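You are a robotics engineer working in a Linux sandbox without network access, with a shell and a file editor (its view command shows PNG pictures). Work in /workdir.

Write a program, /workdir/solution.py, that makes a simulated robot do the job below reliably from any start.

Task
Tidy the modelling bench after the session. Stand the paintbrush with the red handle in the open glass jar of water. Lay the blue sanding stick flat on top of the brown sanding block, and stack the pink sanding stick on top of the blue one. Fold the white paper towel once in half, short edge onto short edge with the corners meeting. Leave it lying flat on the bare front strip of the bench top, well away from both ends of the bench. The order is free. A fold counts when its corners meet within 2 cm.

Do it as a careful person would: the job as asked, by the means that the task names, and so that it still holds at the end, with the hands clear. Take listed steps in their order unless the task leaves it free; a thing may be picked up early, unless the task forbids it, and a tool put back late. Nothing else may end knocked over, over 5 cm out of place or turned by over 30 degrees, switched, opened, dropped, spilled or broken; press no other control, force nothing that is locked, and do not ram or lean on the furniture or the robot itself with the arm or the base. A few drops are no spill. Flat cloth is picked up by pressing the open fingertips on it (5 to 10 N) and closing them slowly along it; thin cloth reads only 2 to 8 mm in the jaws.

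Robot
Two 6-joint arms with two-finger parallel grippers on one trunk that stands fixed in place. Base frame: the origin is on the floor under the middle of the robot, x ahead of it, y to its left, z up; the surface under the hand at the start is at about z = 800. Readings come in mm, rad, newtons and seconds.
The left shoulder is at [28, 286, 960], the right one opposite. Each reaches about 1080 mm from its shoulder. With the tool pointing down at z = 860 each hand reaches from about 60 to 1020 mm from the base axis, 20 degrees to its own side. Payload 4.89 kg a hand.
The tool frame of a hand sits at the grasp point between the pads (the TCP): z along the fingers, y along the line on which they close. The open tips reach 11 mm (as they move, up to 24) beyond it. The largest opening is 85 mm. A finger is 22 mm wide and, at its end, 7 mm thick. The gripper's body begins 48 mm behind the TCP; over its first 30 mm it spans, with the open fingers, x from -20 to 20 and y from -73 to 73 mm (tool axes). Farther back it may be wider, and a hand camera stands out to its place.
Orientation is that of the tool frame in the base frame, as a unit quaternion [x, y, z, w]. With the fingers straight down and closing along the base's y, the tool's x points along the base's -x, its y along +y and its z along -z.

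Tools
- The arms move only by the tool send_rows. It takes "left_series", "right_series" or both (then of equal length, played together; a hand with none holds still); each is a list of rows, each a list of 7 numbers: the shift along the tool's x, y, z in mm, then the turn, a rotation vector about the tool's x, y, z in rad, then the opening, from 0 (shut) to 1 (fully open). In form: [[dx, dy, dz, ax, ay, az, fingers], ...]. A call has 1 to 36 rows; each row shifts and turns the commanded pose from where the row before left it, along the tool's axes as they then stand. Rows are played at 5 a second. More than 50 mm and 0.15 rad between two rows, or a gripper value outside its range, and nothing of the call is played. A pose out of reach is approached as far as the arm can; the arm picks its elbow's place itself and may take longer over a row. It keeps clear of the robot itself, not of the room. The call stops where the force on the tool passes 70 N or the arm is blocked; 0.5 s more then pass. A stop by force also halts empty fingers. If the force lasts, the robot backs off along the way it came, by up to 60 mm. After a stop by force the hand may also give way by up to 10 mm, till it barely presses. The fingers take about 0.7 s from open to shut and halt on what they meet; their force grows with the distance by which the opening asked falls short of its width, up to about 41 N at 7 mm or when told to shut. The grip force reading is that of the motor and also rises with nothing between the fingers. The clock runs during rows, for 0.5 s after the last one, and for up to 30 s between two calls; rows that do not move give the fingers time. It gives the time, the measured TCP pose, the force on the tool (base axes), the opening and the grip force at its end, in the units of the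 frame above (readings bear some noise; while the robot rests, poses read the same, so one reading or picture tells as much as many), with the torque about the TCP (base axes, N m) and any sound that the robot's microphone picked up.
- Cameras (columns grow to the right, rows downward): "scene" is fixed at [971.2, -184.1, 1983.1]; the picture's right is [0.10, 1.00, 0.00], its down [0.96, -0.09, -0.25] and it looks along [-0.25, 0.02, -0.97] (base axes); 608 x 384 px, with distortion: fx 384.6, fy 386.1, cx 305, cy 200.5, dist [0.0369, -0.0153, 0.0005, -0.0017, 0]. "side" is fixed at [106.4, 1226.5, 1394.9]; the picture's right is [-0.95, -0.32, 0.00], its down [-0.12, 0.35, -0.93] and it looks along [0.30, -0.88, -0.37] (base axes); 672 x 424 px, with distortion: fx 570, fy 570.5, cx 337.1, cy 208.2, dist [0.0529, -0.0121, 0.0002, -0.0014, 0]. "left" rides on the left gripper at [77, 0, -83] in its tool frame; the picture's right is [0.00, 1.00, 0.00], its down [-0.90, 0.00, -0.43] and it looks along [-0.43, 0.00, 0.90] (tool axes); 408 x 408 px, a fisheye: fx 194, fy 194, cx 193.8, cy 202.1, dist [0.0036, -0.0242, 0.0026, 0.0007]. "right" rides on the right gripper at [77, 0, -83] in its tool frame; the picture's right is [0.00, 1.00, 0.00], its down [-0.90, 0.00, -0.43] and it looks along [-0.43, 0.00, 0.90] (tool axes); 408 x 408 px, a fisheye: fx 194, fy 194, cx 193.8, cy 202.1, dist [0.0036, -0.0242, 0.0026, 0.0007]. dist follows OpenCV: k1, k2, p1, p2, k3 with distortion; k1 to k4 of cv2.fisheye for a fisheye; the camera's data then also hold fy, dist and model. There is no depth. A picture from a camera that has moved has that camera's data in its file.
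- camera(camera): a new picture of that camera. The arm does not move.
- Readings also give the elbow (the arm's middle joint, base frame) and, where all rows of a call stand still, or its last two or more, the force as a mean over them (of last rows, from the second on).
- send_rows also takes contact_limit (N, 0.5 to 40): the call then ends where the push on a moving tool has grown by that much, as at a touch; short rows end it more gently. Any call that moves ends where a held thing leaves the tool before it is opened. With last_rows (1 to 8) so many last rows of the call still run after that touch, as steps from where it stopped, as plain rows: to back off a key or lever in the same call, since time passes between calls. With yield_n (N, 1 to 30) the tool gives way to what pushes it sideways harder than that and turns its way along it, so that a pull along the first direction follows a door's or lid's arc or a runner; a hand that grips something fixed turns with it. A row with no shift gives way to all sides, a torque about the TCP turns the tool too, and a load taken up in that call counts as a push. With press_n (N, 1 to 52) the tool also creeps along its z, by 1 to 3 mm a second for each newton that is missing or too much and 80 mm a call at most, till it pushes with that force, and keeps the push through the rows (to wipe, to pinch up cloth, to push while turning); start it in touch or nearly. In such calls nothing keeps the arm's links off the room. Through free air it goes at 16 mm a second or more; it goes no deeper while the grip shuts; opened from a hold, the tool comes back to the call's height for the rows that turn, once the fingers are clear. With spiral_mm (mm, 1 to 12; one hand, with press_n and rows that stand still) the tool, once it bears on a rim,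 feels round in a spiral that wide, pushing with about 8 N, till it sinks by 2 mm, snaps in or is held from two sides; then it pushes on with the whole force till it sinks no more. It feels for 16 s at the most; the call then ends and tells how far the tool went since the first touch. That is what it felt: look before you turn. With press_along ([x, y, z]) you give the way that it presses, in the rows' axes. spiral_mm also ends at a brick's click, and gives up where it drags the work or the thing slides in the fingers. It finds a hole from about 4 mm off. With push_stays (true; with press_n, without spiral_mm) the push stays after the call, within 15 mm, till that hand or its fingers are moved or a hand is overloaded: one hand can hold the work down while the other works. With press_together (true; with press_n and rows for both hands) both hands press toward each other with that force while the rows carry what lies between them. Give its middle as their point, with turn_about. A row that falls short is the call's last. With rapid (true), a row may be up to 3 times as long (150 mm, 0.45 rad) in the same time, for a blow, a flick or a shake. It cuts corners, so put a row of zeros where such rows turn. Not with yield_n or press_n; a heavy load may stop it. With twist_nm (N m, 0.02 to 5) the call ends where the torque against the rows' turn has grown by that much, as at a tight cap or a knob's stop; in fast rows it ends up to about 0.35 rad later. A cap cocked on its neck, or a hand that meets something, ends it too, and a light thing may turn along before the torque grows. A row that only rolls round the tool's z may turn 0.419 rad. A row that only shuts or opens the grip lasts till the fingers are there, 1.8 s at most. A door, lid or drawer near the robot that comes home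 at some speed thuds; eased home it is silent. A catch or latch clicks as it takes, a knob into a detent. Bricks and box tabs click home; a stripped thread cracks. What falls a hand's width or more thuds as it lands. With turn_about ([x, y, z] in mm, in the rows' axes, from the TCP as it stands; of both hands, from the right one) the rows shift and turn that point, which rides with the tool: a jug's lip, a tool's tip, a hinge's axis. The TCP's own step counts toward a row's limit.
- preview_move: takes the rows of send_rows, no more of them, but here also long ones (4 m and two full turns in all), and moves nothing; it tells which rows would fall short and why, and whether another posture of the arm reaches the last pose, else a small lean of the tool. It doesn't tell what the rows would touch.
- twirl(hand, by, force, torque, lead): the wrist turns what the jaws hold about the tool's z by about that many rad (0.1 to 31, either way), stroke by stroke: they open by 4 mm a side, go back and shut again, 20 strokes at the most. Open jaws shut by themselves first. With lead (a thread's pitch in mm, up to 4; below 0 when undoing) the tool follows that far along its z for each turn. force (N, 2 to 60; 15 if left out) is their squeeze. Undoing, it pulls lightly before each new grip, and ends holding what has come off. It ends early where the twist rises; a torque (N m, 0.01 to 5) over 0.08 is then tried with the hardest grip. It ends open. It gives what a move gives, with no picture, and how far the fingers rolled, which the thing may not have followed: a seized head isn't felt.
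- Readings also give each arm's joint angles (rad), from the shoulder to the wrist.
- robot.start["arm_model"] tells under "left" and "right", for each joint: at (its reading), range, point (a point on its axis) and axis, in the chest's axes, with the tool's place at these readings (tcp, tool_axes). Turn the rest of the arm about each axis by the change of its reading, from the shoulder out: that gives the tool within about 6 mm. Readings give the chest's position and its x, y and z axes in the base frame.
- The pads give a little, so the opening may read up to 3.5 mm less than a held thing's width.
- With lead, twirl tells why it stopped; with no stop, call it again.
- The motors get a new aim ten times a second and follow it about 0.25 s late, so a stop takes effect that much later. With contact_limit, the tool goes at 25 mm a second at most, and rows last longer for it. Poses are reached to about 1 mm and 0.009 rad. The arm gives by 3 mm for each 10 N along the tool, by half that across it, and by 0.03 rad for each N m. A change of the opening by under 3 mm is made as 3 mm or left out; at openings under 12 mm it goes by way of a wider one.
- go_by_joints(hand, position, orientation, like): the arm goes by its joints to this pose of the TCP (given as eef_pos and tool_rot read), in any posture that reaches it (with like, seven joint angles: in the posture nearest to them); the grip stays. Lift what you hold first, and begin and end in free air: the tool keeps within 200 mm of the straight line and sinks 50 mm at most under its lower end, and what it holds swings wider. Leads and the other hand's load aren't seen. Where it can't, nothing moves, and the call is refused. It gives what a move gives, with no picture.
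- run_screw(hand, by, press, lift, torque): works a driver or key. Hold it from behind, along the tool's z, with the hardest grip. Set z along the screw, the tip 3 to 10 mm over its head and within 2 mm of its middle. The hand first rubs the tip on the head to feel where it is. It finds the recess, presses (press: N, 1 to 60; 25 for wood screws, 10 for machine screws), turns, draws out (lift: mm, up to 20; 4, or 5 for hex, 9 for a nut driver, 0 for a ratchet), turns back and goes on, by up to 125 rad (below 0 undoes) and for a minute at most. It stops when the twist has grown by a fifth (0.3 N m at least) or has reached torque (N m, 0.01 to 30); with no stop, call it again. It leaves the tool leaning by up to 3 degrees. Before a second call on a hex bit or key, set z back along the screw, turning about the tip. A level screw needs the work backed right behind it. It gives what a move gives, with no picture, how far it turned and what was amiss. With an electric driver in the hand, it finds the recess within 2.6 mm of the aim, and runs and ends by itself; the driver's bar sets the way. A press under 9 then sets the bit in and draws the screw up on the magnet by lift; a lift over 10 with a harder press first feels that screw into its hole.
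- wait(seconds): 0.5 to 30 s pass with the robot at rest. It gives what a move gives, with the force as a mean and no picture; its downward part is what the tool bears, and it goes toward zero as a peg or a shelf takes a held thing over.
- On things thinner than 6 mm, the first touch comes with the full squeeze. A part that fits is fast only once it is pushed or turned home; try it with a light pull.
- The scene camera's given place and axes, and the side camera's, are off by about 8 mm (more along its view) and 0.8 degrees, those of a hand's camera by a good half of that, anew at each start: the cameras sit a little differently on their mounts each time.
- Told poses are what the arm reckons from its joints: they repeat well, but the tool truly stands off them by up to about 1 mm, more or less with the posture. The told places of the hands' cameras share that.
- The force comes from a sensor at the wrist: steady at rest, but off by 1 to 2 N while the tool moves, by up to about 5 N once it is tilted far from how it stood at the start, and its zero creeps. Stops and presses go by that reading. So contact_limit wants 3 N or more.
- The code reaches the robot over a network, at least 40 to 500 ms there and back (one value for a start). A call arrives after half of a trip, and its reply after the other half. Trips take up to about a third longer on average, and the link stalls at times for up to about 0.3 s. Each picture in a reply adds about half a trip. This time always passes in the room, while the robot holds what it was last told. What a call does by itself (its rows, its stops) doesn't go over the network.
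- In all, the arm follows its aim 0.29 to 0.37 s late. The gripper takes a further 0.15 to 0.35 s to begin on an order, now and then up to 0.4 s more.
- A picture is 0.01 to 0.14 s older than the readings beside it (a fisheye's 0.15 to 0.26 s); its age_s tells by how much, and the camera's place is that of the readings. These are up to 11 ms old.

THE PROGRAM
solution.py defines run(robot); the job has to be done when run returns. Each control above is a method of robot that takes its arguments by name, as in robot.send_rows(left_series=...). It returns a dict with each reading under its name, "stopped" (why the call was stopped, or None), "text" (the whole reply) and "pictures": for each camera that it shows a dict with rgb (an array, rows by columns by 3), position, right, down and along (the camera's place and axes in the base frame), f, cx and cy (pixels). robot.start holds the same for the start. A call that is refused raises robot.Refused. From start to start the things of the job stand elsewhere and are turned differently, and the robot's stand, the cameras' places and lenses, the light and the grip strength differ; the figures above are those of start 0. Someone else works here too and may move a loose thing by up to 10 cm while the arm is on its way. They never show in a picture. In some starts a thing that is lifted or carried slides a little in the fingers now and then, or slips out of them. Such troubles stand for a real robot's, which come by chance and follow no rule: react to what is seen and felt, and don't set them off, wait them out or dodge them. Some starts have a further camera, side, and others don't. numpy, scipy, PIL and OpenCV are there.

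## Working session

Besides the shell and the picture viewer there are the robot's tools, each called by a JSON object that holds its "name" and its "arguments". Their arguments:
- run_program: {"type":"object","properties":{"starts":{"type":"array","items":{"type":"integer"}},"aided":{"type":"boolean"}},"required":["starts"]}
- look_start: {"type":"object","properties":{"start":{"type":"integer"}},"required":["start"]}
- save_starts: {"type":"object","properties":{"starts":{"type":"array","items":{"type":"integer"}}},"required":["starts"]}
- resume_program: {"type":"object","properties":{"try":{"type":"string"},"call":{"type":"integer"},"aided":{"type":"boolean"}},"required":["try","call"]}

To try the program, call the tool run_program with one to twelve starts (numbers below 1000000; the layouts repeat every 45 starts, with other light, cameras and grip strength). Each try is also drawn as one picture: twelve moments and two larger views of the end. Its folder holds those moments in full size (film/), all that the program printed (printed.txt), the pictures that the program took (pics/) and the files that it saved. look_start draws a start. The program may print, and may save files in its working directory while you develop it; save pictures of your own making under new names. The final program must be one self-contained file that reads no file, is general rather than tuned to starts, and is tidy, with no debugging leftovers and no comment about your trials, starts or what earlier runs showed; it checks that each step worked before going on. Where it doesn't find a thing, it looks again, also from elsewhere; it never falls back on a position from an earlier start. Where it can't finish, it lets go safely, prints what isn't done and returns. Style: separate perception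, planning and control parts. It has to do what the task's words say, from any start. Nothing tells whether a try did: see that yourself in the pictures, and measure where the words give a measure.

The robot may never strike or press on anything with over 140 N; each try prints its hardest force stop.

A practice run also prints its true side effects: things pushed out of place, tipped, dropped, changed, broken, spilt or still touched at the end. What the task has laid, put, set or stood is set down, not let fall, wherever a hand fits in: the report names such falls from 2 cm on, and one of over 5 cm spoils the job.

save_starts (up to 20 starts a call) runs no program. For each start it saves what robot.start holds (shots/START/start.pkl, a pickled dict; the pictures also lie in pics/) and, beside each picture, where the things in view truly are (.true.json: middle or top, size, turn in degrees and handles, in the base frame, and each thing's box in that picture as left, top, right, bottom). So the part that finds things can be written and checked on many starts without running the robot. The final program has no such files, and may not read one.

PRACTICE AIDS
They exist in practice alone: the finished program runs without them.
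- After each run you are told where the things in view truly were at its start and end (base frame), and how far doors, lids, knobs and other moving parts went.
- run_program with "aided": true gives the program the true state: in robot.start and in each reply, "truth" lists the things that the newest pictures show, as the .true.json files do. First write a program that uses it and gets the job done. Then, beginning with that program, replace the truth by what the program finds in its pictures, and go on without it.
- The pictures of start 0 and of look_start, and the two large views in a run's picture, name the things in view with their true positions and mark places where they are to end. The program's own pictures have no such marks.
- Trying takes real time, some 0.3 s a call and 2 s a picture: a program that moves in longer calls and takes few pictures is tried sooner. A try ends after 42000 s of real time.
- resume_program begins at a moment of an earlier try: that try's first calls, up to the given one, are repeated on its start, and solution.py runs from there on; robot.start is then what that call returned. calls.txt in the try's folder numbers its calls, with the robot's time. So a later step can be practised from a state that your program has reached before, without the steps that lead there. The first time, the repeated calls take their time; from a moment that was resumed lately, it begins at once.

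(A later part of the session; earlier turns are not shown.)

```bash
cd /workdir; cat src/a_common.py src/b_view.py src/b_shapes.py
```

```text
"""Tidies the modelling bench: stacks the sanding sticks, folds the towel, stands the brush in the jar.

Lengths are in mm, angles in rad. A "frame" is a 4 x 4 pose in the robot's base frame.
Parts: 1 dimensions and geometry, 2 perception, 3 planning, 4 control, 5 the job.
"""
import itertools
from contextlib import suppress

import cv2
import numpy as np
from scipy import ndimage
from scipy.spatial.transform import Rotation, Slerp

# ======================================================================================
# 1. Dimensions and geometry
# ======================================================================================

HANDS = ("left", "right")
UP = np.array([0.0, 0.0, 1.0])
BENCH_Z = 800.0

# Length, width and height. A thing's frame lies in the middle of its underside, x along it.
MAT = (331.0, 484.0, 2.0)
BLOCK = (110.0, 62.0, 30.0)
STICK = (140.0, 19.0, 8.0)
TOWEL = (278.0, 155.0, 1.0)
JAR_RADIUS, JAR_HEIGHT, JAR_FLOOR = 30.0, 74.0, 3.0
# The brush's frame lies in the tip of the bristles; its handle runs along -x.
BRUSH_LENGTH, BRUSH_RADIUS = 187.0, 4.0

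# The bench's frame lies in the middle of its bare front strip and is found from the cutting mat.
MAT_ON_BENCH = (328.0, 51.0, 0.0)
BENCH_AREA = ((-170.0, 500.0), (-760.0, 760.0))  # where loose things are looked for
STRIP_HALF = (130.0, 600.0)
KEEP_OUT = [  # boxes in the bench's frame: lowest corner, highest corner
    ((245, -1000, 0), (700, -465, 360)),    # spray booth
    ((440, -190, 435), (700, 60, 540)),     # panel lamp
    ((270, 490, 370), (470, 700, 600)),     # desk lamp
    ((-180, -900, 0), (60, -760, 110)),     # vice
    ((505, -470, 0), (700, 900, 130)),      # bottles and paint rack
    ((385, 395, 0), (470, 480, 175)),       # water bottle
    ((245, 600, 0), (400, 760, 100)),       # paint shaker
]
STAND = [((-90, -550, 700), (190, 550, 800)), ((-95, -40, 800), (-15, 40, 2000))]  # base frame

FULL_OPENING = 85.0
FINGER_HALF_WIDTH = 11.0
CAMERA = (77.0, 0.0, -83.0)  # about where a hand's camera sits in its tool's frame


def frame(position=(0, 0, 0), rotation=None):
    result = np.eye(4)
    result[:3, 3] = position
    if rotation is not None:
        result[:3, :3] = rotation
    return result


def turn(rotation_vector):
    return Rotation.from_rotvec(rotation_vector).as_matrix()


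def level_frame(x, y, z, yaw=0.0):
    return frame((x, y, z), turn(UP * yaw))


def shifted(pose, shift):
    return frame(pose[:3, 3] + shift, pose[:3, :3])


def raised(pose, height):
    return shifted(pose, UP * height)


def apply(pose, points):
    return np.asarray(points, float) @ pose[:3, :3].T + pose[:3, 3]


def inverse(pose):
    return frame(-pose[:3, :3].T @ pose[:3, 3], pose[:3, :3].T)


def yaw_of(pose):
    return np.arctan2(pose[1, 0], pose[0, 0])


def wrap(angle, period=2 * np.pi):
    return (angle + period / 2) % period - period / 2


def unit(vector):
    return vector / (np.linalg.norm(vector, axis=-1, keepdims=True) + 1e-12)


def apart(a, b):
    """The level distance between two frames."""
    return float(np.linalg.norm(a[:2, 3] - b[:2, 3]))


def footprint(size, spacing=10.0):
    """Points that cover the underside of a thing."""
    xs, ys = (np.linspace(-side / 2, side / 2, int(side / spacing) + 2) for side in size[:2])
    return np.array([(x, y, 0.0) for x in xs for y in ys])


def box_distance(points, box):
    low, high = np.array(box, float)
    return np.linalg.norm(np.maximum(np.maximum(low - points, points - high), 0), axis=-1)


def tool_axes(yaw, lean=0.0):
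    """Fingers down with the camera towards yaw; lean swings the fingertips the same way."""
    return turn(UP * yaw) @ turn((0, -lean, 0)) @ np.diag([1.0, -1.0, -1.0])


def tip_reach(opening):
    """How far the fingertips stand beyond the TCP: they swing forward as the jaws shut."""
    link = 57.15
    return 24.0 - link + np.sqrt(link ** 2 - (opening / 2 - 5.0) ** 2)


def tool_at(tip, axes, opening=0.0):
    """The tool's frame that puts the point between the fingertips at tip."""
    return frame(np.asarray(tip, float) - axes[:, 2] * tip_reach(opening), axes)


def brush_in_jar(jar, heading, offset, height, slant):
    """The brush's frame when it slants towards heading, its tip offset from the jar's axis and at height."""
    around = turn(UP * heading)
    return frame(jar[:3, 3] + around @ (offset, 0, height), around @ turn((0, np.pi / 2 - slant, 0)))


class Trouble(Exception):
    """A step did not work; the job looks again and tries anew."""


class NoWay(Trouble):
    """The arms cannot get there."""


class Lost(Trouble):
    """A thing is nowhere on the bench."""


# ======================================================================================
# 2. Perception
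# ======================================================================================

BLACK_LEVEL = 12.0  # added to each channel, it keeps the grain of dark pixels from counting as contrast


def tool_pose(state, hand):
    return frame(state[hand + "_eef_pos"], Rotation.from_quat(state[hand + "_tool_rot"]).as_matrix())


def camera_pose(picture):
    axes = np.column_stack([picture["right"], picture["down"], picture["along"]])
    return frame(picture["position"], Rotation.from_matrix(axes).as_matrix())


def nudges(steps):
    """A stack of frames from rows of a shift and a rotation vector."""
    frames = np.tile(np.eye(4), (len(steps), 1, 1))
    frames[:, :3, :3], frames[:, :3, 3] = turn(steps[:, 3:]), steps[:, :3]
    return frames


def sample(image, pixels):
    return cv2.remap(image, pixels, None, cv2.INTER_LINEAR, borderMode=cv2.BORDER_REPLICATE)


class View:
    """A picture, the camera's pose and lens, and which of its pixels show the room."""

    def __init__(self, picture, pose, tool=None, opening=None):
        self.pose, self.tool, self.opening = pose, tool, opening
        self.focal = np.array([picture["f"], picture.get("fy", picture["f"])], np.float32)
        self.centre = np.array([picture["cx"], picture["cy"]], np.float32)
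        self.dist = np.array(picture.get("dist", np.zeros(5)), np.float32)
        self.fisheye = picture.get("model") == "fisheye"
        rgb = np.asarray(picture["rgb"], np.float32)
        # In logarithms, the contrast between two colours depends neither on exposure nor on a colour cast.
        self.colours = np.log(cv2.GaussianBlur(rgb, (0, 0), 0.7) + BLACK_LEVEL)
        self.tints = {}
        self.hidden = np.zeros(rgb.shape[:2], np.uint8)
        if tool is not None:
            self.hide_gripper(rgb.max(2), opening)

    def hide_gripper(self, brightness, opening):
        """Marks the fingertips, all that is dark behind them, and the corners that the lens leaves black."""
        for side in (-1, 1):
            corners = [(x, side * (opening / 2 + y), tip_reach(opening) + z) for x in (-11, 12) for y in (1, 9) for z in (1, -38)]
            pixels = self.pixels(apply(inverse(self.pose) @ self.tool, corners))
            cv2.fillConvexPoly(self.hidden, cv2.convexHull(np.int32(pixels)), 1)
        rows, columns = np.indices(self.hidden.shape)
        dark = ndimage.uniform_filter(brightness, 3) < 0.33 * np.percentile(brightness, 85)
        self.hidden[dark & (rows > pixels[:, 1].min())] = 1
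        self.hidden[np.hypot(columns - self.centre[0], rows - self.centre[1]) > 0.51 * len(rows)] = 1
        self.hidden = cv2.dilate(self.hidden, np.ones((3, 3), np.uint8))

    def pixels(self, points):
        """Where points, given in the camera's frame, show in the picture."""
        across, depth = points[..., :2], points[..., 2:]
        if self.fisheye:
            radius = np.hypot(across[..., :1], across[..., 1:]) + 1e-6
            angle = np.minimum(np.arctan2(radius, depth), 1.5)
            bent = across * (angle * np.polyval(np.r_[self.dist[3::-1], np.float32(1)], angle * angle) / radius)
        else:
            k1, k2, p1, p2, k3 = self.dist
            x, y = np.moveaxis(np.clip(across / np.maximum(depth, 1.0), -1.3, 1.3), -1, 0)
            square = x * x + y * y
            scale = 1 + square * (k1 + square * (k2 + square * k3)) + 2 * (p1 * y + p2 * x)
            bent = np.stack([x * scale + p2 * square, y * scale + p1 * square], -1)
        return np.float32(bent * self.focal + self.centre)

    def tinted(self, tint):
        """The picture as one weighted sum of its channels."""
        if tint not in self.tints:
            self.tints[tint] = self.colours @ np.float32(tint)
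        return self.tints[tint]

    def shows(self, pixels):
        return cv2.remap(self.hidden, pixels, None, cv2.INTER_NEAREST, borderValue=1) == 0

    def colours_at(self, points):
        """The colours of those points in the room that are not hidden."""
        pixels = self.pixels(apply(inverse(self.pose), points)[None])
        return sample(self.colours, pixels)[self.shows(pixels)]

    def white(self, point):
        """The colour of the white bench around a point; its cast is taken from where it is not overexposed."""
        colours = self.colours_at(footprint((400, 400), 16) + (point[0], point[1], BENCH_Z))
        if len(colours) == 0:
            return np.full(3, np.nan)
        level = np.percentile(colours[:, 1], 82)
        bright = colours[colours[:, 1] > level - 0.3]
        exposed = bright[bright.max(1) < np.log(250 + BLACK_LEVEL)]
        bright = exposed if len(exposed) > 8 else bright
        return level + np.median(bright - bright[:, 1:2], 0)


def rectangle(length, width, height, counts, corner=0.0):
    """Rows of a point and the outward direction there; counts are for a long and for a short side."""
    xs, ys = (((np.arange(count) + 0.5) / count - 0.5) * (side - 2 * corner) for count, side in zip(counts, (length, width)))
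    return np.array([(x, side * width / 2, height, 0, side, 0) for side in (-1, 1) for x in xs]
                    + [(side * length / 2, y, height, side, 0, 0) for side in (-1, 1) for y in ys])


class Shape:
    """How a thing looks: its edges, the tint in which it stands out and by about how much, and its colour.

    The colour is given as ranges of red - green, blue - green and green, set against the white bench;
    at least share of the body must show it. The shape looks the same after a turn by period.
    Shadows and clutter seem to show its edges as clearly as chance. Its true edges may be off by leeway.
    """

    def __init__(self, edges, width, tint, contrast, colour=None, share=0.6, period=np.pi, chance=0.0, leeway=0.0):
        self.edges, self.width, self.period, self.chance, self.leeway = np.float32(edges), width, period, chance, leeway
        self.tint, self.contrast, self.colour, self.share = tint, contrast, colour, share
        self.middle = (self.edges[:, :3].min(0) + self.edges[:, :3].max(0)) / 2
        self.sides = [self.edges[:, 4] > 0, self.edges[:, 4] < 0]

    def outline(self, eyes):
        """The edge points and their outward directions, for each place of the camera in the thing's frame."""
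        return self.edges[None, :, :3], self.edges[None, :, 3:]

    def marks(self, view, poses, margin=0.0):
        """For each pose and edge point: from -1 to 1 how clear the edge is there, and whether the place is in view."""
        seen = np.float32(inverse(view.pose) @ poses)
        axes, origins = seen[:, :3, :3].transpose(0, 2, 1), seen[:, None, :3, 3]
        points, outward = self.outline(-origins @ seen[:, :3, :3])
        points, outward = points @ axes + origins, outward @ axes
        gap = np.maximum(np.linalg.norm(points, axis=-1, keepdims=True) * (1.3 / view.focal[0]), np.float32(margin))
        image = view.tinted(self.tint)
        inside = view.pixels(points - outward * np.minimum(gap, np.float32(self.width / 2)))
        outside = view.pixels(points + outward * gap)
        marks = np.tanh((sample(image, inside) - sample(image, outside)) / self.contrast)
        return marks, view.shows(inside) & view.shows(outside)

    def score(self, views, poses, margin=0.0, alike=False):
        """How well each pose suits the views. Poses that are much alike are all judged by the same edge points."""
        scores = np.zeros(len(poses))
        for view, first in itertools.product(views, range(0, len(poses), 1000)):
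            marks, shown = self.marks(view, poses[first:first + 1000], margin)
            scores[first:first + 1000] += np.mean(marks * (shown.mean(0) if alike else shown), 1)
        return scores / len(views)

    def quality(self, view, pose):
        """From 0 to 1, how surely the view shows the thing at pose: both flanks, and its colour between them."""
        (marks,), (shown,) = self.marks(view, pose[None], self.leeway)
        if min(shown[side].mean() for side in self.sides) < 0.3:
            return 0.0
        points, outward = self.outline(np.float32(inverse(pose) @ view.pose)[None, None, :3, 3])
        inside = np.concatenate([(points - inset * self.width * outward)[0] for inset in (0.15, 0.3)])
        body = view.colours_at(apply(pose, inside)) - view.white(apply(pose, self.middle))
        body = body @ np.array([[1, 0, 0], [-1, -1, 1], [0, 1, 0]])
        low, high = np.array(self.colour).T
        body = body[body[:, 2] < max(high[2], 0.05)]  # glare tells nothing
        if np.all((low < body) & (body < high), 1).sum() < self.share * max(len(body), 1):
            return 0.0
        return max(min(marks[side & shown].mean() for side in self.sides) - self.chance, 0.0)


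class Solid(Shape):
    """A box whose sides have the colour of its top: where they face the camera, it ends at their foot."""

    def outline(self, eyes):
        points, outward = super().outline(eyes)
        facing = np.sum((eyes - points) * outward, -1, keepdims=True) > 0
        return np.where(facing, points * np.float32((1, 1, 0)), points), outward


class Rod(Shape):
    """A thing that is round about its x; its edges along y turn with the camera."""

    def outline(self, eyes):
        along = np.float32((1, 0, 0))
        across = unit(np.cross(eyes, along))
        x, y, _, out_x, out_y, _ = self.edges.T[:, None, :, None]
        return x * along + y * across, out_x * along + out_y * across


class Sheet(Shape):
    """The towel, open or folded; both halves of each flank have to show, and both ends."""

    def __init__(self, length, leeway):
        super().__init__(rectangle(length, TOWEL[1], 2.0, (int(length / 5), 36)), min(length, TOWEL[1]),
                         (-0.25, 1, -0.5), 0.03, ((-0.08, 0.06), (-0.09, 0.06), (-0.6, 0.2)), 0.75, leeway=leeway)
        self.sides = [side & (self.edges[:, 0] * way > 0) for side in self.sides for way in (-1, 1)]
        self.sides += [self.edges[:, 3] > 0, self.edges[:, 3] < 0]


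def brush_edges():
    """The red handle and the tan bristles, and their ends against the metal ferrule."""
    profile = (-187, -160, -130, -105, -80, -42, -16, -11, -4), (1.7, 2.2, 2.8, 3.5, 3.9, 3.2, 2.7, 3.5, 1.9)
    sides = [(x, side * np.interp(x, *profile), 0, 0, side, 0)
             for x in np.r_[np.linspace(-184, -45, 22), -14, -11, -8, -5] for side in (-1, 1)]
    ends = [(x, y, 0, way, 0, 0) for x, way in ((-BRUSH_LENGTH, -1), (-42, 1), (-16.5, -1), (-1.5, 1)) for y in (-0.6, 0, 0.6)]
    return sides + ends


def mat_edges():
    """The dark mat's rim and the white squares printed on its middle."""
    parts = [rectangle(*MAT, (20, 28), corner=15)]
    for size, way in ((203.2, -1), (152.4, 1), (101.6, -1), (50.8, 1)):
        parts.append(rectangle(size, size, MAT[2], [int(size / 20)] * 2) * (1, 1, 1, way, way, way))
    return np.concatenate(parts)


def disc(radius, height):
    return [(radius * np.cos(a), radius * np.sin(a), height, np.cos(a), np.sin(a), 0) for a in np.arange(40) * np.pi / 20]


def stick_shape(name, width):
    if name == "blue":
        return Shape(rectangle(138.7, width - 0.3, STICK[2], (20, 7)), STICK[1], (-1, 0, 1), 0.25,
                     ((-0.4, -0.05), (0.03, 0.35), (-1.2, 0.1)), 0.2)
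    return Shape(rectangle(139.3, width + 0.3, STICK[2], (20, 7)), STICK[1], (1, -1.9, 0.9), 0.15,
                 ((0.06, 0.33), (-0.12, 0.12), (-0.8, 0.15)), 0.3)


SHAPES = {
    "mat": Shape(mat_edges(), 25.0, (-0.33, -0.33, -0.33), 0.4),
    "block": Solid(rectangle(*BLOCK, (18, 12)), BLOCK[1], (1, 0, -1), 0.4, ((0.05, 0.4), (-0.6, -0.12), (-1.1, 0.2)), 0.35),
    "blue": stick_shape("blue", 18.3),
    "pink": stick_shape("pink", 18.3),
    "brush": Rod(brush_edges(), 5.0, (1, -1, 0), 0.3, ((0.12, 0.9), (-0.12, 0.15), (-1.9, -0.3)), 0.4, 2 * np.pi),
    # The glass hardly shows; the jar is known by the surface of its water.
    "jar": Shape(disc(28.0, 41.5), 56.0, (-1.1, 0.25, 0.75), 0.05, ((-0.13, -0.01), (-0.05, 0.07), (-0.62, -0.08)),
                 period=0.0, chance=0.17),
    "towel": Sheet(TOWEL[0], 5.0),
}


def climb(score, spread, rounds=14, count=160, doubt=0.001):
    """The step that maximises score(steps, progress), found by sampling ever closer around the best ones."""
    random = np.random.default_rng(0)
    mean, covariance = np.zeros(len(spread)), np.eye(len(spread))
    for progress in np.linspace(0, 1, rounds):
        tries = mean + random.standard_normal((count, len(spread))) @ np.linalg.cholesky(covariance).T
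        # Where the pictures tell nothing, the first guess stands.
        scores = score(tries * spread, progress) - doubt * np.sum((tries * (np.asarray(spread) > 0)) ** 2, 1)
        best = tries[np.argsort(-scores)[:count // 8]] - mean
        mean, covariance = mean + best.mean(0), (covariance + best.T @ best / len(best)) / 2
    return mean * spread


def fit(shape, views, guess, spread, rounds=14, pivot=None, doubt=0.001, margin=0.0):
    """The frame near guess that suits the views best; spread is about how far off it may be, in its own axes."""
    pivot = frame(shape.middle if pivot is None else pivot)

    def poses(steps):
        return guess @ pivot @ nudges(steps) @ inverse(pivot)

    def score(steps, progress):
        return shape.score(views, poses(steps), max(max(spread[:2]) * 0.02 ** progress, margin), True)

    return poses(climb(score, spread, rounds, doubt=doubt)[None])[0]


def slid_along(shape, views, pose, guess):
    """A long thing's frame, slid to where its ends show best; print or glare on it can pass for an end."""
    shifts = np.arange(-60.0, 61.0)
    poses = pose @ nudges(np.outer(shifts + (inverse(pose) @ guess)[0, 3], (1, 0, 0, 0, 0, 0)))
    return poses[(shape.score(views, poses, alike=True) - 0.06 * np.tanh(np.abs(shifts) / 20)).argmax()]


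def fit_held(shape, view, guess, grip, slide, sink, pitch):
    """A held thing's frame and how clearly it shows; it may have slid, sunk and pivoted about grip by this much."""
    pivot = frame(grip)
    steps = np.array([(x, 0, -z, 0, angle, 0) for x in range(-slide, slide + 1) for z in range(sink + 1)
                      for angle in np.arange(-pitch, pitch + 0.01, 0.025)])
    centred = fit(shape, [view], guess, (0, 1.5, 0, 0, 0, 0.012), 8, grip, 0.004, 1.2) @ pivot
    poses = centred @ nudges(steps) @ inverse(pivot)
    # Glare on the thing may turn an edge's contrast round.
    scores = np.mean([np.abs(shape.marks(view, poses, margin)[0]).mean(1) for margin in (0, 1.5)], 0)
    scores -= np.tanh(np.abs(steps[:, (0, 2, 4)]) / (12, 10, 0.1)).sum(1) * 0.04
    best = [scores.argmax()]
    # How far it has sunk shows only faintly; that is left to the touch as it is set down.
    pose = centred @ nudges(steps[best] * (1, 1, 0, 1, 1, 1))[0] @ inverse(pivot)
    return pose, np.maximum(shape.marks(view, poses[best], 1.5)[0], 0).mean()


SEARCH_RADIUS = 190.0


def likely_spots(shape, view, plane, around=None):
    """Places on a level plane above the bench's frame that stand out in the shape's tint, anywhere or around a point."""
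    pitch = float(np.clip(shape.width / 6, 2.5, 12))
    grid = np.stack(np.meshgrid(*(np.arange(*span, pitch) for span in BENCH_AREA), [shape.middle[2]]), -1)[:, :, 0]
    pixels = view.pixels(apply(inverse(view.pose) @ plane, grid))
    top, shown = sample(view.tinted(shape.tint), pixels), np.float32(view.shows(pixels))

    def blurred(size):
        return cv2.GaussianBlur(top * shown, (0, 0), size / pitch) / (cv2.GaussianBlur(shown, (0, 0), size / pitch) + 1e-6)

    response = blurred(shape.width / 5 + 1) - blurred(shape.width * 0.6 + 4)
    likely = (shown > 0) & np.all([box_distance(grid, box) > 45 for box in KEEP_OUT], 0)
    if around is not None:
        likely &= np.linalg.norm((apply(plane, grid) - around)[..., :2], axis=-1) < SEARCH_RADIUS
    if shape.contrast < 0.1:  # so faint a thing shows only against the bare bench, and may be outdone by clutter
        return apply(plane, grid[likely & (np.abs(grid[..., 0]) < MAT_ON_BENCH[0] - MAT[0] / 2)])
    best_nearby = ndimage.maximum_filter(response, 3)
    if shape.width < 50:
        likely &= response == best_nearby
    else:  # a stick may lie across its middle
        response = best_nearby
    return apply(plane, grid[likely][np.argsort(-response[likely])[:200]])


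def best_placings(shape, views, spots, count):
    """Level frames of the shape, with its middle at one of the spots, that suit the views; they differ clearly."""
    if len(spots) == 0:
        return []
    radius = np.linalg.norm(shape.edges[:, :3] - shape.middle, axis=1).max()
    margin = min(shape.width / 3 + 1, 12.0)
    yaws = np.linspace(0, shape.period, int(shape.period * radius / (1.6 * margin)) + 1, endpoint=False)
    poses = nudges(np.array([(*spot, 0, 0, yaw) for spot in spots for yaw in yaws])) @ frame(-shape.middle)
    scores = shape.score(views, poses, margin)
    ends = poses[:, :3, 3] + poses[:, :3, 0] * radius
    spread = (max(margin, radius / 6), margin, 0, 0, 0, margin / radius * (shape.period > 0))
    placings = []
    for _ in range(count):
        best = scores.argmax()
        placings.append(fit(shape, views, poses[best], spread, 12))
        scores[np.linalg.norm(ends - ends[best], axis=1) < 40] = -1
    return placings


def mount_errors(views, mat):
    """From each hand's views of the mat: how far its camera sits from the told place, and where the mat is."""
    def poses(steps):
        return {"left": nudges(steps[:, :6]), "right": nudges(steps[:, 6:12])}, mat @ nudges(steps[:, 12:])

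    def score(steps, progress):
        errors, mats = poses(steps)
        margin = 8 * 0.001 ** progress
        return np.mean([SHAPES["mat"].score([view], view.pose @ np.linalg.inv(view.pose @ errors[hand]) @ mats, margin, True)
                        for hand in HANDS for view in views[hand]], 0)

    errors, mats = poses(climb(score, (4, 4, 4, 0.01, 0.01, 0.01) * 2 + (5, 5, 0, 0, 0, 0.01), 60, 240, 0.0002)[None])
    return {hand: errors[hand][0] for hand in HANDS}, mats[0]
```

```bash
cd /workdir; cat src/b_eyes.py src/d_control.py; cat dev/t84.py
```

```text
SURE = 0.25  # the least quality at which a thing counts as seen

# The heights above the bench at which a thing's frame can rest.
BLOCK_TOP = MAT[2] + BLOCK[2]
LEVELS = {"block": (MAT[2],), "jar": (0,), "towel": (0,), "brush": (BRUSH_RADIUS,),
          "blue": (0, BLOCK_TOP), "pink": (0, BLOCK_TOP, BLOCK_TOP + STICK[2])}
STICKS = ("blue", "pink")
LONG_THINGS = (*STICKS, "brush")
BRUSH_AT_REST = (24.5, JAR_FLOOR + 0.5, 0.56)  # leaning on the jar's rim
BRUSH_HANDLE = frame((-114.5, 0, 0))  # the middle of its red part
BRUSH_REVERSED = BRUSH_HANDLE @ level_frame(0, 0, 0, np.pi) @ inverse(BRUSH_HANDLE)


def closeness(shape, view, pose):
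    """From 0 to 1, how much a view can tell about a thing at pose."""
    distance = np.linalg.norm(apply(pose, shape.middle) - view.pose[:3, 3])
    return min(1.0, (330 / distance) ** 2) * shape.marks(view, pose[None])[1].mean()


def support(shape, views, pose):
    return sum(shape.quality(view, pose) * closeness(shape, view, pose) for view in views)


def agreed(shape, views, pose):
    """Whether a thing shows from two sides; what only looks like it from one place does not count."""
    return len(views) == 1 or sum(shape.quality(view, pose) > SURE / 2 for view in views) > 1


def settled(name, views, pose):
    """A long thing's frame at its true height: level where it can rest, unless two views clearly show otherwise."""
    shape = SHAPES[name]
    ray = apply(pose, shape.middle) - np.mean([view.pose[:3, 3] for view in views], 0)
    poses = np.array([fit(shape, views, shifted(pose, ray / ray[2] * (BENCH_Z + level - pose[2, 3])), (4, 4, 0, 0, 0, 0.03))
                      for level in LEVELS[name]])
    level = poses[shape.score(views, poses).argmax()]
    free = fit(shape, views, level, (6, 6, 8, 0.03 * (name != "brush"), 0.1, 0.04), 28)
    return free if len(views) > 1 and shape.score(views, np.array([free, level])) @ (1, -1) > 0.08 else level


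class Eyes:
    """Takes pictures and finds the things of the job in them. What is not seen is given as None."""

    def __init__(self, robot):
        self.robot = robot
        pictures = robot.start["pictures"]
        self.mounts = {hand: inverse(tool_pose(robot.start, hand)) @ camera_pose(pictures[hand]) for hand in HANDS}
        self.errors = dict.fromkeys(HANDS, np.eye(4))
        self.bench = None

    def view(self, camera, picture, readings):
        told = camera_pose(picture)
        if camera not in HANDS:
            return View(picture, told)
        return View(picture, told @ self.errors[camera], told @ inverse(self.mounts[camera]), readings[camera + "_grip_width"])

    def look(self, camera, readings):
        return self.view(camera, self.robot.camera(camera=camera)["pictures"][camera], readings)

    def rough_bench(self, views):
        """The bench's frame, to within a few centimetres, from where the mat shows."""
        mat = SHAPES["mat"]
        poses = nudges(np.array(list(itertools.product(
            np.arange(500, 1150, 14), np.arange(-400, 400, 14), [BENCH_Z], [0], [0], np.arange(-3, 4) * 0.07))))
        scores = mat.score(views, poses, 14)
        if scores.max() < 0.15:
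            return None
        return fit(mat, views, poses[scores.argmax()], (8, 8, 0, 0, 0, 0.04), margin=12) @ inverse(frame(MAT_ON_BENCH))

    def calibrate(self, views, rough_bench):
        """Corrects the hands' cameras, and their views, by these views of the mat, and places the bench exactly."""
        every = views["left"] + views["right"]
        mat = fit(SHAPES["mat"], every, rough_bench @ frame(MAT_ON_BENCH), (14, 14, 0, 0, 0, 0.04), margin=6)
        errors, mat = mount_errors(views, mat)
        corrected = {view: view.pose @ errors[hand] for hand in HANDS for view in views[hand]}
        scores = [[SHAPES["mat"].score([view], (view.pose @ inverse(corrected[view]) @ mat)[None])[0] for view in views[hand]]
                  for hand in HANDS]
        if np.mean(scores, 1).min() < SURE:
            raise Trouble("the cutting mat does not show clearly")
        for view, pose in corrected.items():
            view.pose = pose
        self.errors = {hand: self.errors[hand] @ errors[hand] for hand in HANDS}
        self.bench = mat @ inverse(frame(MAT_ON_BENCH))

    def track(self, name, views, guess):
        """The thing's frame if it lies about at guess, in the same plane."""
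        shape = SHAPES[name]
        pose = fit(shape, views, guess, (6, 5, 0, 0, 0, 0.05 * (shape.period > 0)))
        if name in LONG_THINGS:
            pose = slid_along(shape, views, pose, guess)
        if name == "brush":  # it may point the other way
            turned = pose @ BRUSH_REVERSED
            poses = np.array([pose, slid_along(shape, views, turned, turned)])
            pose = poses[shape.score(views, poses).argmax()]
        return pose if max(shape.quality(view, pose) for view in views) > SURE else None

    def search(self, name, views, around=None, taken=None):
        """The thing's frame, wherever on the bench, or around a point, the views show it; it is not at the frame taken."""
        shape = SHAPES[name]
        found = [pose for view in views for level in LEVELS[name]
                 for pose in best_placings(shape, [view], likely_spots(shape, view, raised(self.bench, level), around), 3)
                 if shape.quality(view, pose) > SURE and support(shape, views, pose) > SURE
                 and (taken is None or apart(pose, taken) > 25)]
        for pose in sorted(found, key=lambda pose: -support(shape, views, pose))[:4]:
            near = [view for view in views if closeness(shape, view, pose) > 0.3] or views
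            pose = self.track(name, near, pose)
            if pose is not None and name in LONG_THINGS:
                pose = settled(name, near, pose)
            if pose is not None and agreed(shape, near, pose):
                return pose
        return None

    def held(self, name, view, grasp):
        """The grasp as the hand's camera shows it now: the thing may have slid or pivoted in the fingers."""
        if name == "brush":
            shape, slips = SHAPES[name], (30, 0, 0.6)
        else:  # a stick is carried level, and the jaws squeeze it narrower
            shape, slips = stick_shape(name, view.opening), (2, 7, 0.35)
        grip = apply(grasp, (0, 0, tip_reach(shape.width))) * (1, 0, 0)
        pose, clearness = fit_held(shape, view, view.tool @ inverse(grasp), grip, *slips)
        return inverse(pose) @ view.tool if clearness > SURE else None

    def standing_brush(self, views, jar):
        """The brush's frame if it stands in the jar."""
        shape = SHAPES["brush"]
        poses = np.array([brush_in_jar(jar, heading, *BRUSH_AT_REST) for heading in np.arange(0, 2 * np.pi, 0.03)])
        pose = fit(shape, views, poses[shape.score(views, poses, 3).argmax()], (2, 3, 3, 0, 0.04, 0.04))
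        return pose if max(shape.quality(view, pose) for view in views) > 0.45 else None

    def brush(self, views, around, jar):
        """The brush's frame, standing in the jar or lying around a point; it cannot lie where the jar stands."""
        standing = self.standing_brush(views, jar)
        if standing is not None:
            return standing
        lying = self.search("brush", views, around)
        if lying is None:
            return None
        from_jar = apply(inverse(jar) @ lying, SHAPES["brush"].edges[:, :3])[:, :2]
        return lying if np.linalg.norm(from_jar, axis=1).min() > JAR_RADIUS - 5 else None

    def folded_towel(self, views, guess):
        """The towel's frame if it lies about at guess and is no longer than its two halves laid on each other."""
        for lost in (15, 27):  # the fold takes up some length, and the layers never lie quite flush
            shape = Sheet(TOWEL[0] / 2 - lost, 8.0)
            pose = fit(shape, views, guess, (10, 8, 0, 0, 0, 0.06), margin=shape.leeway)
            if max(shape.quality(view, pose) for view in views) > SURE:
                return pose
        return None


# ======================================================================================
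# 4. Control
# ======================================================================================

class Hands:
    """Moves the arms along tracks of tool frames and works the grippers."""

    def __init__(self, robot, planner):
        self.robot, self.planner = robot, planner
        self.state = robot.start
        self.asked = {hand: min(self.width(hand), FULL_OPENING) for hand in HANDS}

    def pose(self, hand):
        return tool_pose(self.state, hand)

    def width(self, hand):
        return self.state[hand + "_grip_width"]

    def play(self, tracks, openings=None, **options):
        """Plays a track for each given hand, together, while the openings change evenly. Tells why it stopped."""
        count = max(len(track) for track in tracks.values())
        grips = {hand: np.linspace(self.asked[hand], (openings or {}).get(hand, self.asked[hand]), count + 1)[1:]
                 for hand in tracks}
        for first in range(0, count, 36):
            rows = {hand + "_series": [] for hand in tracks}
            for hand, track in tracks.items():
                before = self.pose(hand)
                for index in range(first, min(first + 36, count)):
                    after = track[min(index, len(track) - 1)]
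                    self.asked[hand] = grips[hand][index]
                    rows[hand + "_series"].append(row_between(before, after, self.asked[hand]))
                    before = after
            try:
                self.state = self.robot.send_rows(**rows, **options)
            except self.robot.Refused as refusal:
                raise Trouble(f"a move was refused: {refusal}") from refusal
            if self.state["stopped"]:
                return self.state["stopped"]
        return None

    def follow(self, tracks, openings=None):
        """Plays tracks through free air and makes sure that the hands have arrived."""
        stopped = self.play(tracks, openings)
        if stopped:
            raise Trouble(stopped)
        for hand, track in tracks.items():
            self.check_arrival(hand, track[-1], 8)

    def check_arrival(self, hand, goal, tolerance):
        if np.linalg.norm(self.pose(hand)[:3, 3] - goal[:3, 3]) > tolerance:
            raise Trouble(f"the {hand} hand fell short")

    def straight(self, hand, goal, step):
        track = glide(self.pose(hand), goal, step)
        if not self.planner.can_follow(hand, track):
            raise NoWay(f"the {hand} hand cannot go straight there")
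        return track

    def line(self, goals, step=25.0, opening=None):
        """Straight moves of one hand or both."""
        self.follow({hand: self.straight(hand, goal, step) for hand, goal in goals.items()},
                    None if opening is None else dict.fromkeys(goals, opening))

    def travel(self, goals, opening=None, load=None):
        """Takes hands to far poses over the things on the bench; load is what a single hand carries."""
        widest = max([opening or 0.0] + [self.width(hand) for hand in goals])
        for tracks in self.planner.routes({hand: self.pose(hand) for hand in HANDS}, goals, widest, load):
            self.follow(tracks, None if opening is None else dict.fromkeys(tracks, opening))

    def make_room(self, hand):
        """Sends the other hand home; this one goes too if it is in the way."""
        other = other_hand(hand)
        if apart(self.pose(other), self.planner.home(other)) > 30:
            try:
                self.travel({other: self.planner.home(other)})
            except NoWay:
                self.travel({each: self.planner.home(each) for each in HANDS})

    def grip(self, hands, opening, rows=1):
        self.follow({hand: [self.pose(hand)] * rows for hand in hands}, dict.fromkeys(hands, opening))

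    def pinch(self):
        """Both hands press their open fingertips on the cloth under them and shut them slowly; tells whether both hold it."""
        for rows, opening in ((8, PINCH_OPENING), (12, 0.0)):
            tracks = {hand: [self.pose(hand) @ frame((0.025 * row * (opening == 0), 0, 0)) for row in range(1, rows + 1)]
                      for hand in HANDS}
            stopped = self.play(tracks, dict.fromkeys(HANDS, opening), press_n=8.0)
            if stopped:
                raise Trouble(stopped)
        return self.hold_cloth()

    def hold_cloth(self):
        return all(0.5 < self.width(hand) < 12 for hand in HANDS)

    def feel(self, hand, goal, force=3.5, step=2.5, tolerance=4.0):
        """Goes slowly towards goal until the hand touches something; tells whether it did."""
        stopped = self.play({hand: self.straight(hand, goal, step)}, contact_limit=force)
        if stopped and "as much as was asked" not in stopped:
            raise Trouble(stopped)
        if not stopped:
            self.check_arrival(hand, goal, tolerance)
        return bool(stopped)

    def withdraw(self, hand, opening):
        """Draws an empty hand out backwards from what it has let go, and lifts it."""
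        with suppress(NoWay):
            self.line({hand: backed_off(self.pose(hand), 45)}, step=15)
        self.line({hand: raised(self.pose(hand), 45)}, opening=opening)


def row_between(before, after, opening):
    step = inverse(before) @ after
    return [*map(float, step[:3, 3]), *map(float, Rotation.from_matrix(step[:3, :3]).as_rotvec()),
            float(np.clip(opening / FULL_OPENING, 0, 1))]


# brush tracking from wrong beliefs; held clearness
from raw import *
from multiprocessing import Pool
def one(r):
    S=cal_views(r); e=eyes_of(r); out=[]; rng=np.random.default_rng(1); n=0
    for s in S:
        t=s['fresh'].get(NAMES['brush'])
        if s['cam'] not in HANDS or t is None or abs(t['centre'][2]-804)>1.5 or t['tilt']>3: continue
        v=s['view']; F=true_frame('brush',t); sh=SHAPES['brush']
        c=closeness(sh,v,F)
        if c<0.45: continue
        n+=1
        if n>6: break
        near=np.linalg.norm(apply(inverse(v.tool),apply(F,(-110,0,0))))<115
        row=[]
        for g in (F,F@frame((15,0,0)),F@frame((-30,0,0)),F@BRUSH_REVERSED,F@BRUSH_REVERSED@frame((-42,0,0)),F@BRUSH_REVERSED@frame((42,0,0))):
            p=e.track('brush',[v],g@level_frame(rng.normal(),rng.normal(),0,rng.normal()*.005))
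            row.append('none' if p is None else 'rev' if abs(yaw_of(inverse(F)@p))>1 else 'ok' if apart(p,F)<5 else 'off')
        out.append((near,tuple(row)))
    return out
if __name__=='__main__':
    from collections import Counter
    with Pool(2) as P: O=sum(P.map(one,runs(12,19,20,21,22,23,26)),[])
    for k,n in sorted(Counter(O).items()): print(k,n)
    R=Raw('028_start3095'); T=level_frame(581,-504,804,np.radians(160))@frame((93.5,0,0))
    for k,o in (('015_right',85),('119_right',46),('121_right',26)):
        print(k,[np.round((inverse(T)@R.eyes.track('brush',[R.view(k,o)],T@BRUSH_REVERSED@frame((dx,0,0))))[0,3]).item() for dx in (0,-42,42)])
    R=Raw('028_start3099')
    for k in ('055_right','077_right','098_right','119_right'):
        v=R.view(k,16.3); sh=stick_shape('blue',16.3)
        print(k,[round(float(fit_held(sh,v,v.tool@inverse(g),apply(g,(0,0,tip_reach(19)))*(1,0,0),2,7,.35)[1]),2) for g in [tool_at((0,0,1),tool_axes(0,0),19)]])
```

```bash
cd /workdir; cat src/e_job.py
```

```text
# ======================================================================================
# 5. The job
# ======================================================================================

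THINGS = {"brush": "red brush", "jar": "jar", "towel": "paper towel",
          "block": "sanding block", "blue": "blue sanding stick", "pink": "pink sanding stick"}
LOOKOUTS = [(0, y, 0) for y in range(-540, 600, 215)] + [(290, y, 0) for y in range(-330, 400, 180)]  # in the bench's frame
STACK = ("block", *STICKS)
HOVER = 42.0  # below this height over a grasp, the fingers feel their way down
ATTEMPTS = 12


class Job:
    """Each step returns True once it has seen that its part of the job is done, and works on it otherwise."""

    def __init__(self, robot):
        self.planner = Planner(robot.start)
        self.hands = Hands(robot, self.planner)
        self.eyes = Eyes(robot)
        self.first_views = [self.eyes.view(camera, picture, robot.start) for camera, picture in robot.start["pictures"].items()]
        self.seen = {}        # the things' frames, as long as they can be trusted
        self.last_seen = {}   # where to begin looking for a thing again
        self.touched = set()  # things that a setback may have moved
        self.snags = []       # points at which the fingers have come down on something
        self.holding = None   # hand, thing and grasp
        self.fold_place = None
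        self.setbacks = 0

    # ---- knowing where things are

    def look(self, *cameras):
        return [self.eyes.look(camera, self.hands.state) for camera in cameras]

    def note(self, name, pose):
        if pose is None:
            self.forget([name])
            return
        if name == "towel" and pose[0, 0] < 0:
            pose = pose @ level_frame(0, 0, 0, np.pi)  # its x is to point away from the robot
        self.seen[name], self.last_seen[name] = pose, apply(pose, SHAPES[name].middle)
        if name == "jar":
            self.planner.jar = pose
        if name == "brush":
            self.planner.brush_in_jar = stands(pose)

    def forget(self, names):
        for name in names:
            self.seen.pop(name, None)

    def survey(self):
        """Finds the bench, calibrates the hands' cameras on the mat and looks for all things."""
        planner, hands, eyes = self.planner, self.hands, self.eyes
        if self.setbacks:
            ahead = 450 + 50 * (self.setbacks % 3)
            hands.travel({hand: frame((ahead, y, BENCH_Z + 330), tool_axes(np.pi, 0.3)) for hand, y in zip(HANDS, (250, -250))})
            self.first_views = self.look("scene", *HANDS)
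        planner.bench = eyes.rough_bench(self.first_views)
        if planner.bench is None:
            raise Trouble("the cutting mat is not in view")
        views = {hand: [] for hand in HANDS}
        for swing, x, height in ((0.2, 190, 230), (2.1, 160, 160), (-1.7, 160, 160)):
            hands.travel({hand: tool_at(apply(planner.bench, (x, MAT_ON_BENCH[1] + side * 180, height)),
                                        tool_axes(np.pi - side * swing))
                          for hand, side in zip(HANDS, (1, -1))}, FULL_OPENING)
            for hand in HANDS:
                views[hand] += self.look(hand)
        eyes.calibrate(views, planner.bench)
        planner.bench = eyes.bench
        hands.travel({hand: planner.viewpoint(hand, apply(planner.bench, (0, y, 0)), 250) for hand, y in zip(HANDS, (380, -330))})
        views = views["left"] + views["right"] + self.look(*HANDS)
        for name in THINGS:
            # From afar, the brush's red handle can pass for the pink stick.
            handle = self.seen["brush"] @ BRUSH_HANDLE if name == "pink" and "brush" in self.seen else None
            self.note(name, eyes.search(name, views, taken=handle))
        with suppress(Lost):
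            self.where("jar")  # no hand may go low before this obstacle is known
        return True

    def inspect(self, point):
        """Two views of a place, from the hand that holds something or else from the one on its side."""
        hand = self.holding[0] if self.holding else "left" if point[1] > self.planner.bench[1, 3] + 60 else "right"
        self.hands.make_room(hand)
        views = []
        for swing in (0.8, -0.8):
            goal = self.planner.viewpoint(hand, point, 170, np.pi + swing, [view.tool for view in views])
            if self.holding:
                self.carry(goal)
            else:
                self.hands.travel({hand: goal}, FULL_OPENING)
            views += self.look(hand)
        return views

    def find(self, name, place):
        """Looks for a thing around a place; the parts of the stack are looked for together."""
        views = self.inspect(place)
        if name == "brush":
            self.note(name, self.eyes.brush(views, place, self.planner.jar))
            return
        for each in STACK if name in STACK else [name]:
            if each not in self.seen:
                self.note(each, self.eyes.search(each, views, place))

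    def where(self, name):
        """A thing's frame. If it is not known, the thing is looked for: where it was last, then all over the bench."""
        places = list(apply(self.planner.bench, LOOKOUTS))
        if name in self.last_seen:
            last = self.last_seen[name]
            places = [last, *sorted(places, key=lambda place: np.linalg.norm(place - last)), last + (-50, 0, 0)]
        for place in places:
            if name in self.seen:
                break
            with suppress(NoWay):
                self.find(name, place)
        if name not in self.seen:
            raise Lost(f"the {THINGS[name]} cannot be found")
        return self.seen[name]

    def confirm(self, name, views):
        """Refines a thing's frame from close by; it must be where it was thought to be."""
        before = self.seen[name]
        pose = self.eyes.track(name, views, before)
        self.note(name, pose)
        if pose is None or shift_between(before, pose) > 24:
            self.touched.add(name)
            raise Trouble(f"the {THINGS[name]} is not where it was")
        return pose

    def others(self, name):
        """Points that cover all that is known to lie on the bench, but for this thing."""
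        poses = self.seen if self.fold_place is None else {"towel": self.fold_place, **self.seen}
        tops = [top_points(other, pose) for other, pose in poses.items() if other != name]
        return np.concatenate([*tops, *self.snags, np.zeros((0, 3))])

    def relays(self, name):
        return self.planner.relays(HANDLINGS[name], -1 if name == "brush" else 1, self.others(name))

    # ---- taking up and laying down

    def take(self, name, finish, relays):
        """Picks a thing up so that finish can be done. Returns the hand, or None if it only got as far as a relay."""
        handling, hands = HANDLINGS[name], self.hands
        hand, approach, grasp, relay = self.planner.errand(handling, self.where(name), self.others(name), finish, relays)
        self.touched.add(name)
        hands.make_room(hand)
        hands.travel({hand: raised(self.seen[name] @ approach, 75)}, handling.opening + 20)
        hands.line({hand: raised(self.confirm(name, self.look(hand)) @ approach, HOVER)}, opening=handling.opening)
        thing = self.confirm(name, self.look(hand))
        self.reach_down(hand, handling, thing @ approach)
        hands.grip([hand], handling.squeeze, 3)
        if not self.grips(hand, name):
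            raise Trouble(f"the fingers missed the {THINGS[name]}")
        self.holding = hand, name, shifted(grasp, UP * (inverse(thing) @ hands.pose(hand) - approach)[2, 3])
        self.forget([name])
        hands.line({hand: raised(hands.pose(hand), 30)}, step=12)
        self.check_grasp()
        if relay is None:
            return hand
        self.lay_down(relay)
        return None

    def reach_down(self, hand, handling, goal):
        """Brings the open fingers to goal; its height is taken from a touch on what the thing lies on."""
        hands = self.hands
        # Shutting, the fingertips swing forward, so they have to begin this much above the touch.
        rise = (tip_reach(handling.opening) - tip_reach(handling.width)) * goal[2, 2] + handling.spare
        hands.line({hand: raised(goal, HOVER - 3)})
        touched = hands.feel(hand, raised(goal, -rise - 4), step=3.5)
        error = hands.pose(hand)[2, 3] + rise - goal[2, 3]
        if error > 5:
            self.snags.append(apply(hands.pose(hand), handling.fingertips[:, :3]))
            raise Trouble("a finger came down on something")
        hands.line({hand: raised(hands.pose(hand), rise - (0 if touched else error))})

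    def grips(self, hand, name):
        handling = HANDLINGS[name]
        return handling.squeeze + 0.8 < self.hands.width(hand) < handling.width + 4

    def check_grasp(self, view=None):
        """Makes sure that the thing is still in the fingers, and returns how it lies there now."""
        hand, name, grasp = self.holding
        grasp = self.eyes.held(name, view or self.look(hand)[0], grasp) if self.grips(hand, name) else None
        if grasp is None:
            raise Trouble(f"the {THINGS[name]} is not safely in the fingers")
        self.holding = hand, name, grasp
        return grasp

    def carry(self, goal):
        hand, name, grasp = self.holding
        self.hands.travel({hand: goal}, load=HANDLINGS[name].load(grasp))

    def lay_down(self, place):
        self.carry(raised(place @ self.holding[2], 25))
        self.check_grasp()
        self.release(place)

    def release(self, place):
        """Lowers the held thing until it bears on place, lets go and looks how it lies."""
        hands, (hand, name, grasp) = self.hands, self.holding
        goal = place @ grasp
        hands.line({hand: raised(goal, 14)}, step=10)
        if not hands.feel(hand, raised(goal, -9)):
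            raise Trouble(f"nothing bears the {THINGS[name]}")
        if hands.pose(hand)[2, 3] > goal[2, 3] + 3:
            # It may have touched with one end only; a firmer push turns it flat in the fingers.
            hands.feel(hand, raised(goal, -1), 6.0, tolerance=10.0)
        hands.grip([hand], HANDLINGS[name].width + 15)
        self.holding = None
        self.last_seen[name] = place[:3, 3]
        hands.line({hand: raised(hands.pose(hand), 70)}, opening=60)
        self.note(name, self.eyes.track(name, self.look(hand), place))

    def move_aside(self, name):
        """Lays a thing on a free place of the front strip."""
        relays = self.relays(name)

        def finish(hand, grasps):
            return self.planner.best_place(hand, HANDLINGS[name], grasps, relays)

        hand = self.take(name, lambda hand, grasps: finish(hand, grasps)[0], [])
        self.lay_down(finish(hand, [self.holding[2]])[1][0])

    # ---- the sticks

    def stack_sticks(self):
        block, pink = self.where("block"), self.where("pink")
        if "blue" not in self.seen and rests_on(pink, block, BLOCK[2] + STICK[2], 35, 20):
            return True  # only the blue stick, hidden under it, can hold the pink one at this height
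        blue = self.where("blue")
        if rests_on(blue, block, BLOCK[2], 22, 14):
            if stacked(pink, blue):
                return True
            if self.stack("pink", "blue", places_on_stick):
                self.forget(STACK)  # the finished stack is judged by a new look
        elif apart(pink, block) < 110 or apart(pink, blue) < 60 and pink[2, 3] > blue[2, 3] + 2:
            self.move_aside("pink")
        else:
            self.stack("blue", "block", places_on_block)
        return False

    def stack(self, name, base, places_on):
        """Takes a stick and lays it on base; tells whether it got as far as that."""
        hands, planner = self.hands, self.planner

        def best_place(hand, grasps, near=None):
            places = [(cost, place) for cost, place in places_on(self.seen[base])
                      if near is None or abs(wrap(yaw_of(place) - yaw_of(near))) < 0.2]
            return planner.best_place(hand, STICK_HANDLING, grasps, places)

        hand = self.take(name, lambda hand, grasps: best_place(hand, grasps)[0], self.relays(name))
        if hand is None:
            return False
        grasp = self.holding[2]
        place = best_place(hand, [grasp])[1][0]
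        self.carry(planner.beside(hand, place @ grasp, SHAPES[base].width, STICK_HANDLING.load(grasp)))
        view, = self.look(hand)
        grasp = self.check_grasp(view)
        self.touched |= {"block", "blue"}
        self.confirm(base, [view])
        place = best_place(hand, [grasp], place)[1][0]
        hands.line({hand: raised(place @ grasp, 25)}, step=20)
        self.check_grasp()
        self.release(place)
        return True

    # ---- the towel

    def fold_towel(self):
        hands, planner = self.hands, self.planner
        if self.fold_place is not None and self.towel_is_folded(self.inspect(self.fold_place[:3, 3])):
            return True
        towel = self.where("towel")
        for name in LONG_THINGS:
            if name in self.seen and np.all(np.abs(apply(inverse(towel), top_points(name, self.seen[name])))
                                            < np.array((*TOWEL[:2], 40)) / 2, 1).any():
                self.move_aside(name)
                return False
        place = planner.fold_place(towel, self.others("towel"))
        self.touched.add("towel")
        hands.travel(towel_grips(towel @ PINCH_AIM, 130), PINCH_OPENING)
        crease = self.confirm("towel", self.look(*HANDS)) @ PINCH_AIM
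        hands.line(towel_grips(crease, 60, PINCH_OPENING))
        if shift_between(crease, self.confirm("towel", self.look(*HANDS)) @ PINCH_AIM) > 5:
            return False
        hang = self.pinch_towel(crease)
        self.forget(["towel"])
        self.fold_place = place
        self.lay_fold(fold_paths(place, hang))
        hands.line(towel_grips(self.fold_place, 130), step=35, opening=70)
        return self.towel_is_folded(self.look(*HANDS))

    def pinch_towel(self, crease):
        """Takes hold of the towel along crease with both hands; returns how far its halves will hang."""
        hands = self.hands
        for hang, shift in PINCHES:
            hands.line(towel_grips(crease @ frame((shift, 0, 0)), 8, PINCH_OPENING), step=12)
            if hands.pinch():
                return hang
            # The fingers open wide only in the air; on the towel they would push it askew.
            hands.grip(HANDS, 14)
            hands.line(towel_grips(crease, 45, 14), step=10)
            hands.grip(HANDS, PINCH_OPENING)
        raise Trouble("the fingers get no hold on the towel")

    def lay_fold(self, paths):
        """Lifts the pinched towel, lays it down along the paths and draws the fingers off it."""
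        hands = self.hands

        def at_height(z):
            return {hand: raised(hands.pose(hand), z - hands.pose(hand)[2, 3]) for hand in HANDS}

        try:
            hands.line(at_height(paths["left"][0][2, 3]), step=17)
            hands.line({hand: path[0] for hand, path in paths.items()}, step=17)
            if not hands.hold_cloth():
                raise Trouble("a hand has lost its hold on the towel")
            hands.follow({hand: in_rows(path, 8) for hand, path in paths.items()})
        except Trouble:
            hands.line(at_height(BENCH_Z + 40), step=10)
            raise
        hands.grip(HANDS, 14)
        hands.line({hand: shifted(path[-1], FOLD_RETREAT) for hand, path in paths.items()}, step=10)

    def towel_is_folded(self, views):
        return self.eyes.folded_towel(views, self.fold_place) is not None

    # ---- the brush

    def stand_brush(self):
        hands, planner = self.hands, self.planner
        if planner.brush_in_jar and self.brush_stands(self.inspect(planner.jar[:3, 3])):
            return True
        self.where("jar")
        if stands(self.where("brush")):
            return True
        hand = self.take("brush", lambda hand, grasps: planner.dip_heading(hand, grasps)[0], self.relays("brush"))
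        if hand is None:
            return False
        heading = planner.dip_heading(hand, [self.holding[2]])[1][0]

        def stage(index):
            return brush_in_jar(planner.jar, heading, *DIP_STAGES[index]) @ self.holding[2]

        self.carry(stage(0))
        self.check_grasp()
        hands.line({hand: stage(1)})
        view, = self.look(hand)
        self.check_grasp(view)
        self.confirm("jar", [view])
        self.touched.add("jar")
        self.last_seen["brush"] = planner.jar[:3, 3]
        hands.line({hand: stage(1)})
        for index in (2, 3):
            if hands.feel(hand, stage(index), step=5):
                raise Trouble("the brush has met the jar's side")
        if not (hands.feel(hand, stage(4)) or hands.feel(hand, raised(stage(4), -16), 3.0)):
            raise Trouble("the brush does not reach the jar's floor")
        hands.grip([hand], 20, 2)
        self.holding, planner.brush_in_jar = None, True
        hands.withdraw(hand, 70)
        return self.brush_stands(self.look(hand))

    def brush_stands(self, views):
        self.note("brush", self.eyes.standing_brush(views, self.planner.jar))
        return "brush" in self.seen

    # ---- setbacks

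    def work(self, step):
        """Repeats a step until it is done; tells whether it is."""
        self.setbacks, self.snags = 0, []
        for _ in range(ATTEMPTS):
            self.touched, self.planner.variety = set(), min(self.setbacks, 4) / 2
            try:
                if step():
                    return True
            except Lost as lost:
                print(lost)
                return False
            except Trouble as trouble:
                print("Setback:", trouble)
                self.setbacks += 1
                self.recover()
        return False

    def recover(self):
        """Empties the hands, lifts them, and forgets where the things are that may have moved."""
        self.forget(self.touched)
        if self.holding is not None:
            hand, name, _ = self.holding
            for rescue in [self.lay_aside] * 3 + [self.lay_below]:
                if self.holding is not None and self.grips(hand, name):
                    with suppress(Trouble):
                        rescue()
            if self.holding is not None:  # it has left the fingers, or is let go where they are
                self.last_seen[name] = self.hands.pose(hand)[:3, 3]
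            self.holding = None
        for hand in HANDS:
            with suppress(Trouble):
                if self.hands.width(hand) < 25:
                    self.hands.grip([hand], 35)
                if self.hands.pose(hand)[2, 3] < BENCH_Z + 150:
                    self.hands.withdraw(hand, 60)

    def lay_aside(self):
        hand, name, grasp = self.holding
        with suppress(Lost):
            self.where("jar")
        cost, place = self.planner.best_place(hand, HANDLINGS[name], [grasp], self.relays(name))
        if np.isfinite(cost[0]):
            self.carry(raised(place[0] @ grasp, 25))
            self.release(place[0])

    def lay_below(self):
        """The last resort: the held thing is lowered until it touches, wherever that is."""
        hand = self.holding[0]
        self.hands.feel(hand, raised(self.hands.pose(hand), BENCH_Z + 15 - self.hands.pose(hand)[2, 3]), step=5)


def run(robot):
    job = Job(robot)
    steps = {"stacking the sanding sticks on the block": job.stack_sticks,
             "folding the paper towel": job.fold_towel,
             "standing the red brush in the jar": job.stand_brush}
    undone = list(steps)
    if job.work(job.survey):
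        for step in steps.values():
            job.work(step)
        # Later steps, or someone else, may have disturbed earlier ones: everything is looked at afresh.
        job.forget(THINGS)
        undone = [title for title, step in steps.items() if not job.work(step)]
    for hand in HANDS:
        with suppress(Trouble):
            job.hands.travel({hand: job.planner.home(hand)}, FULL_OPENING)
    print("Not done: " + "; ".join(undone) if undone else "The bench is tidy.")
```

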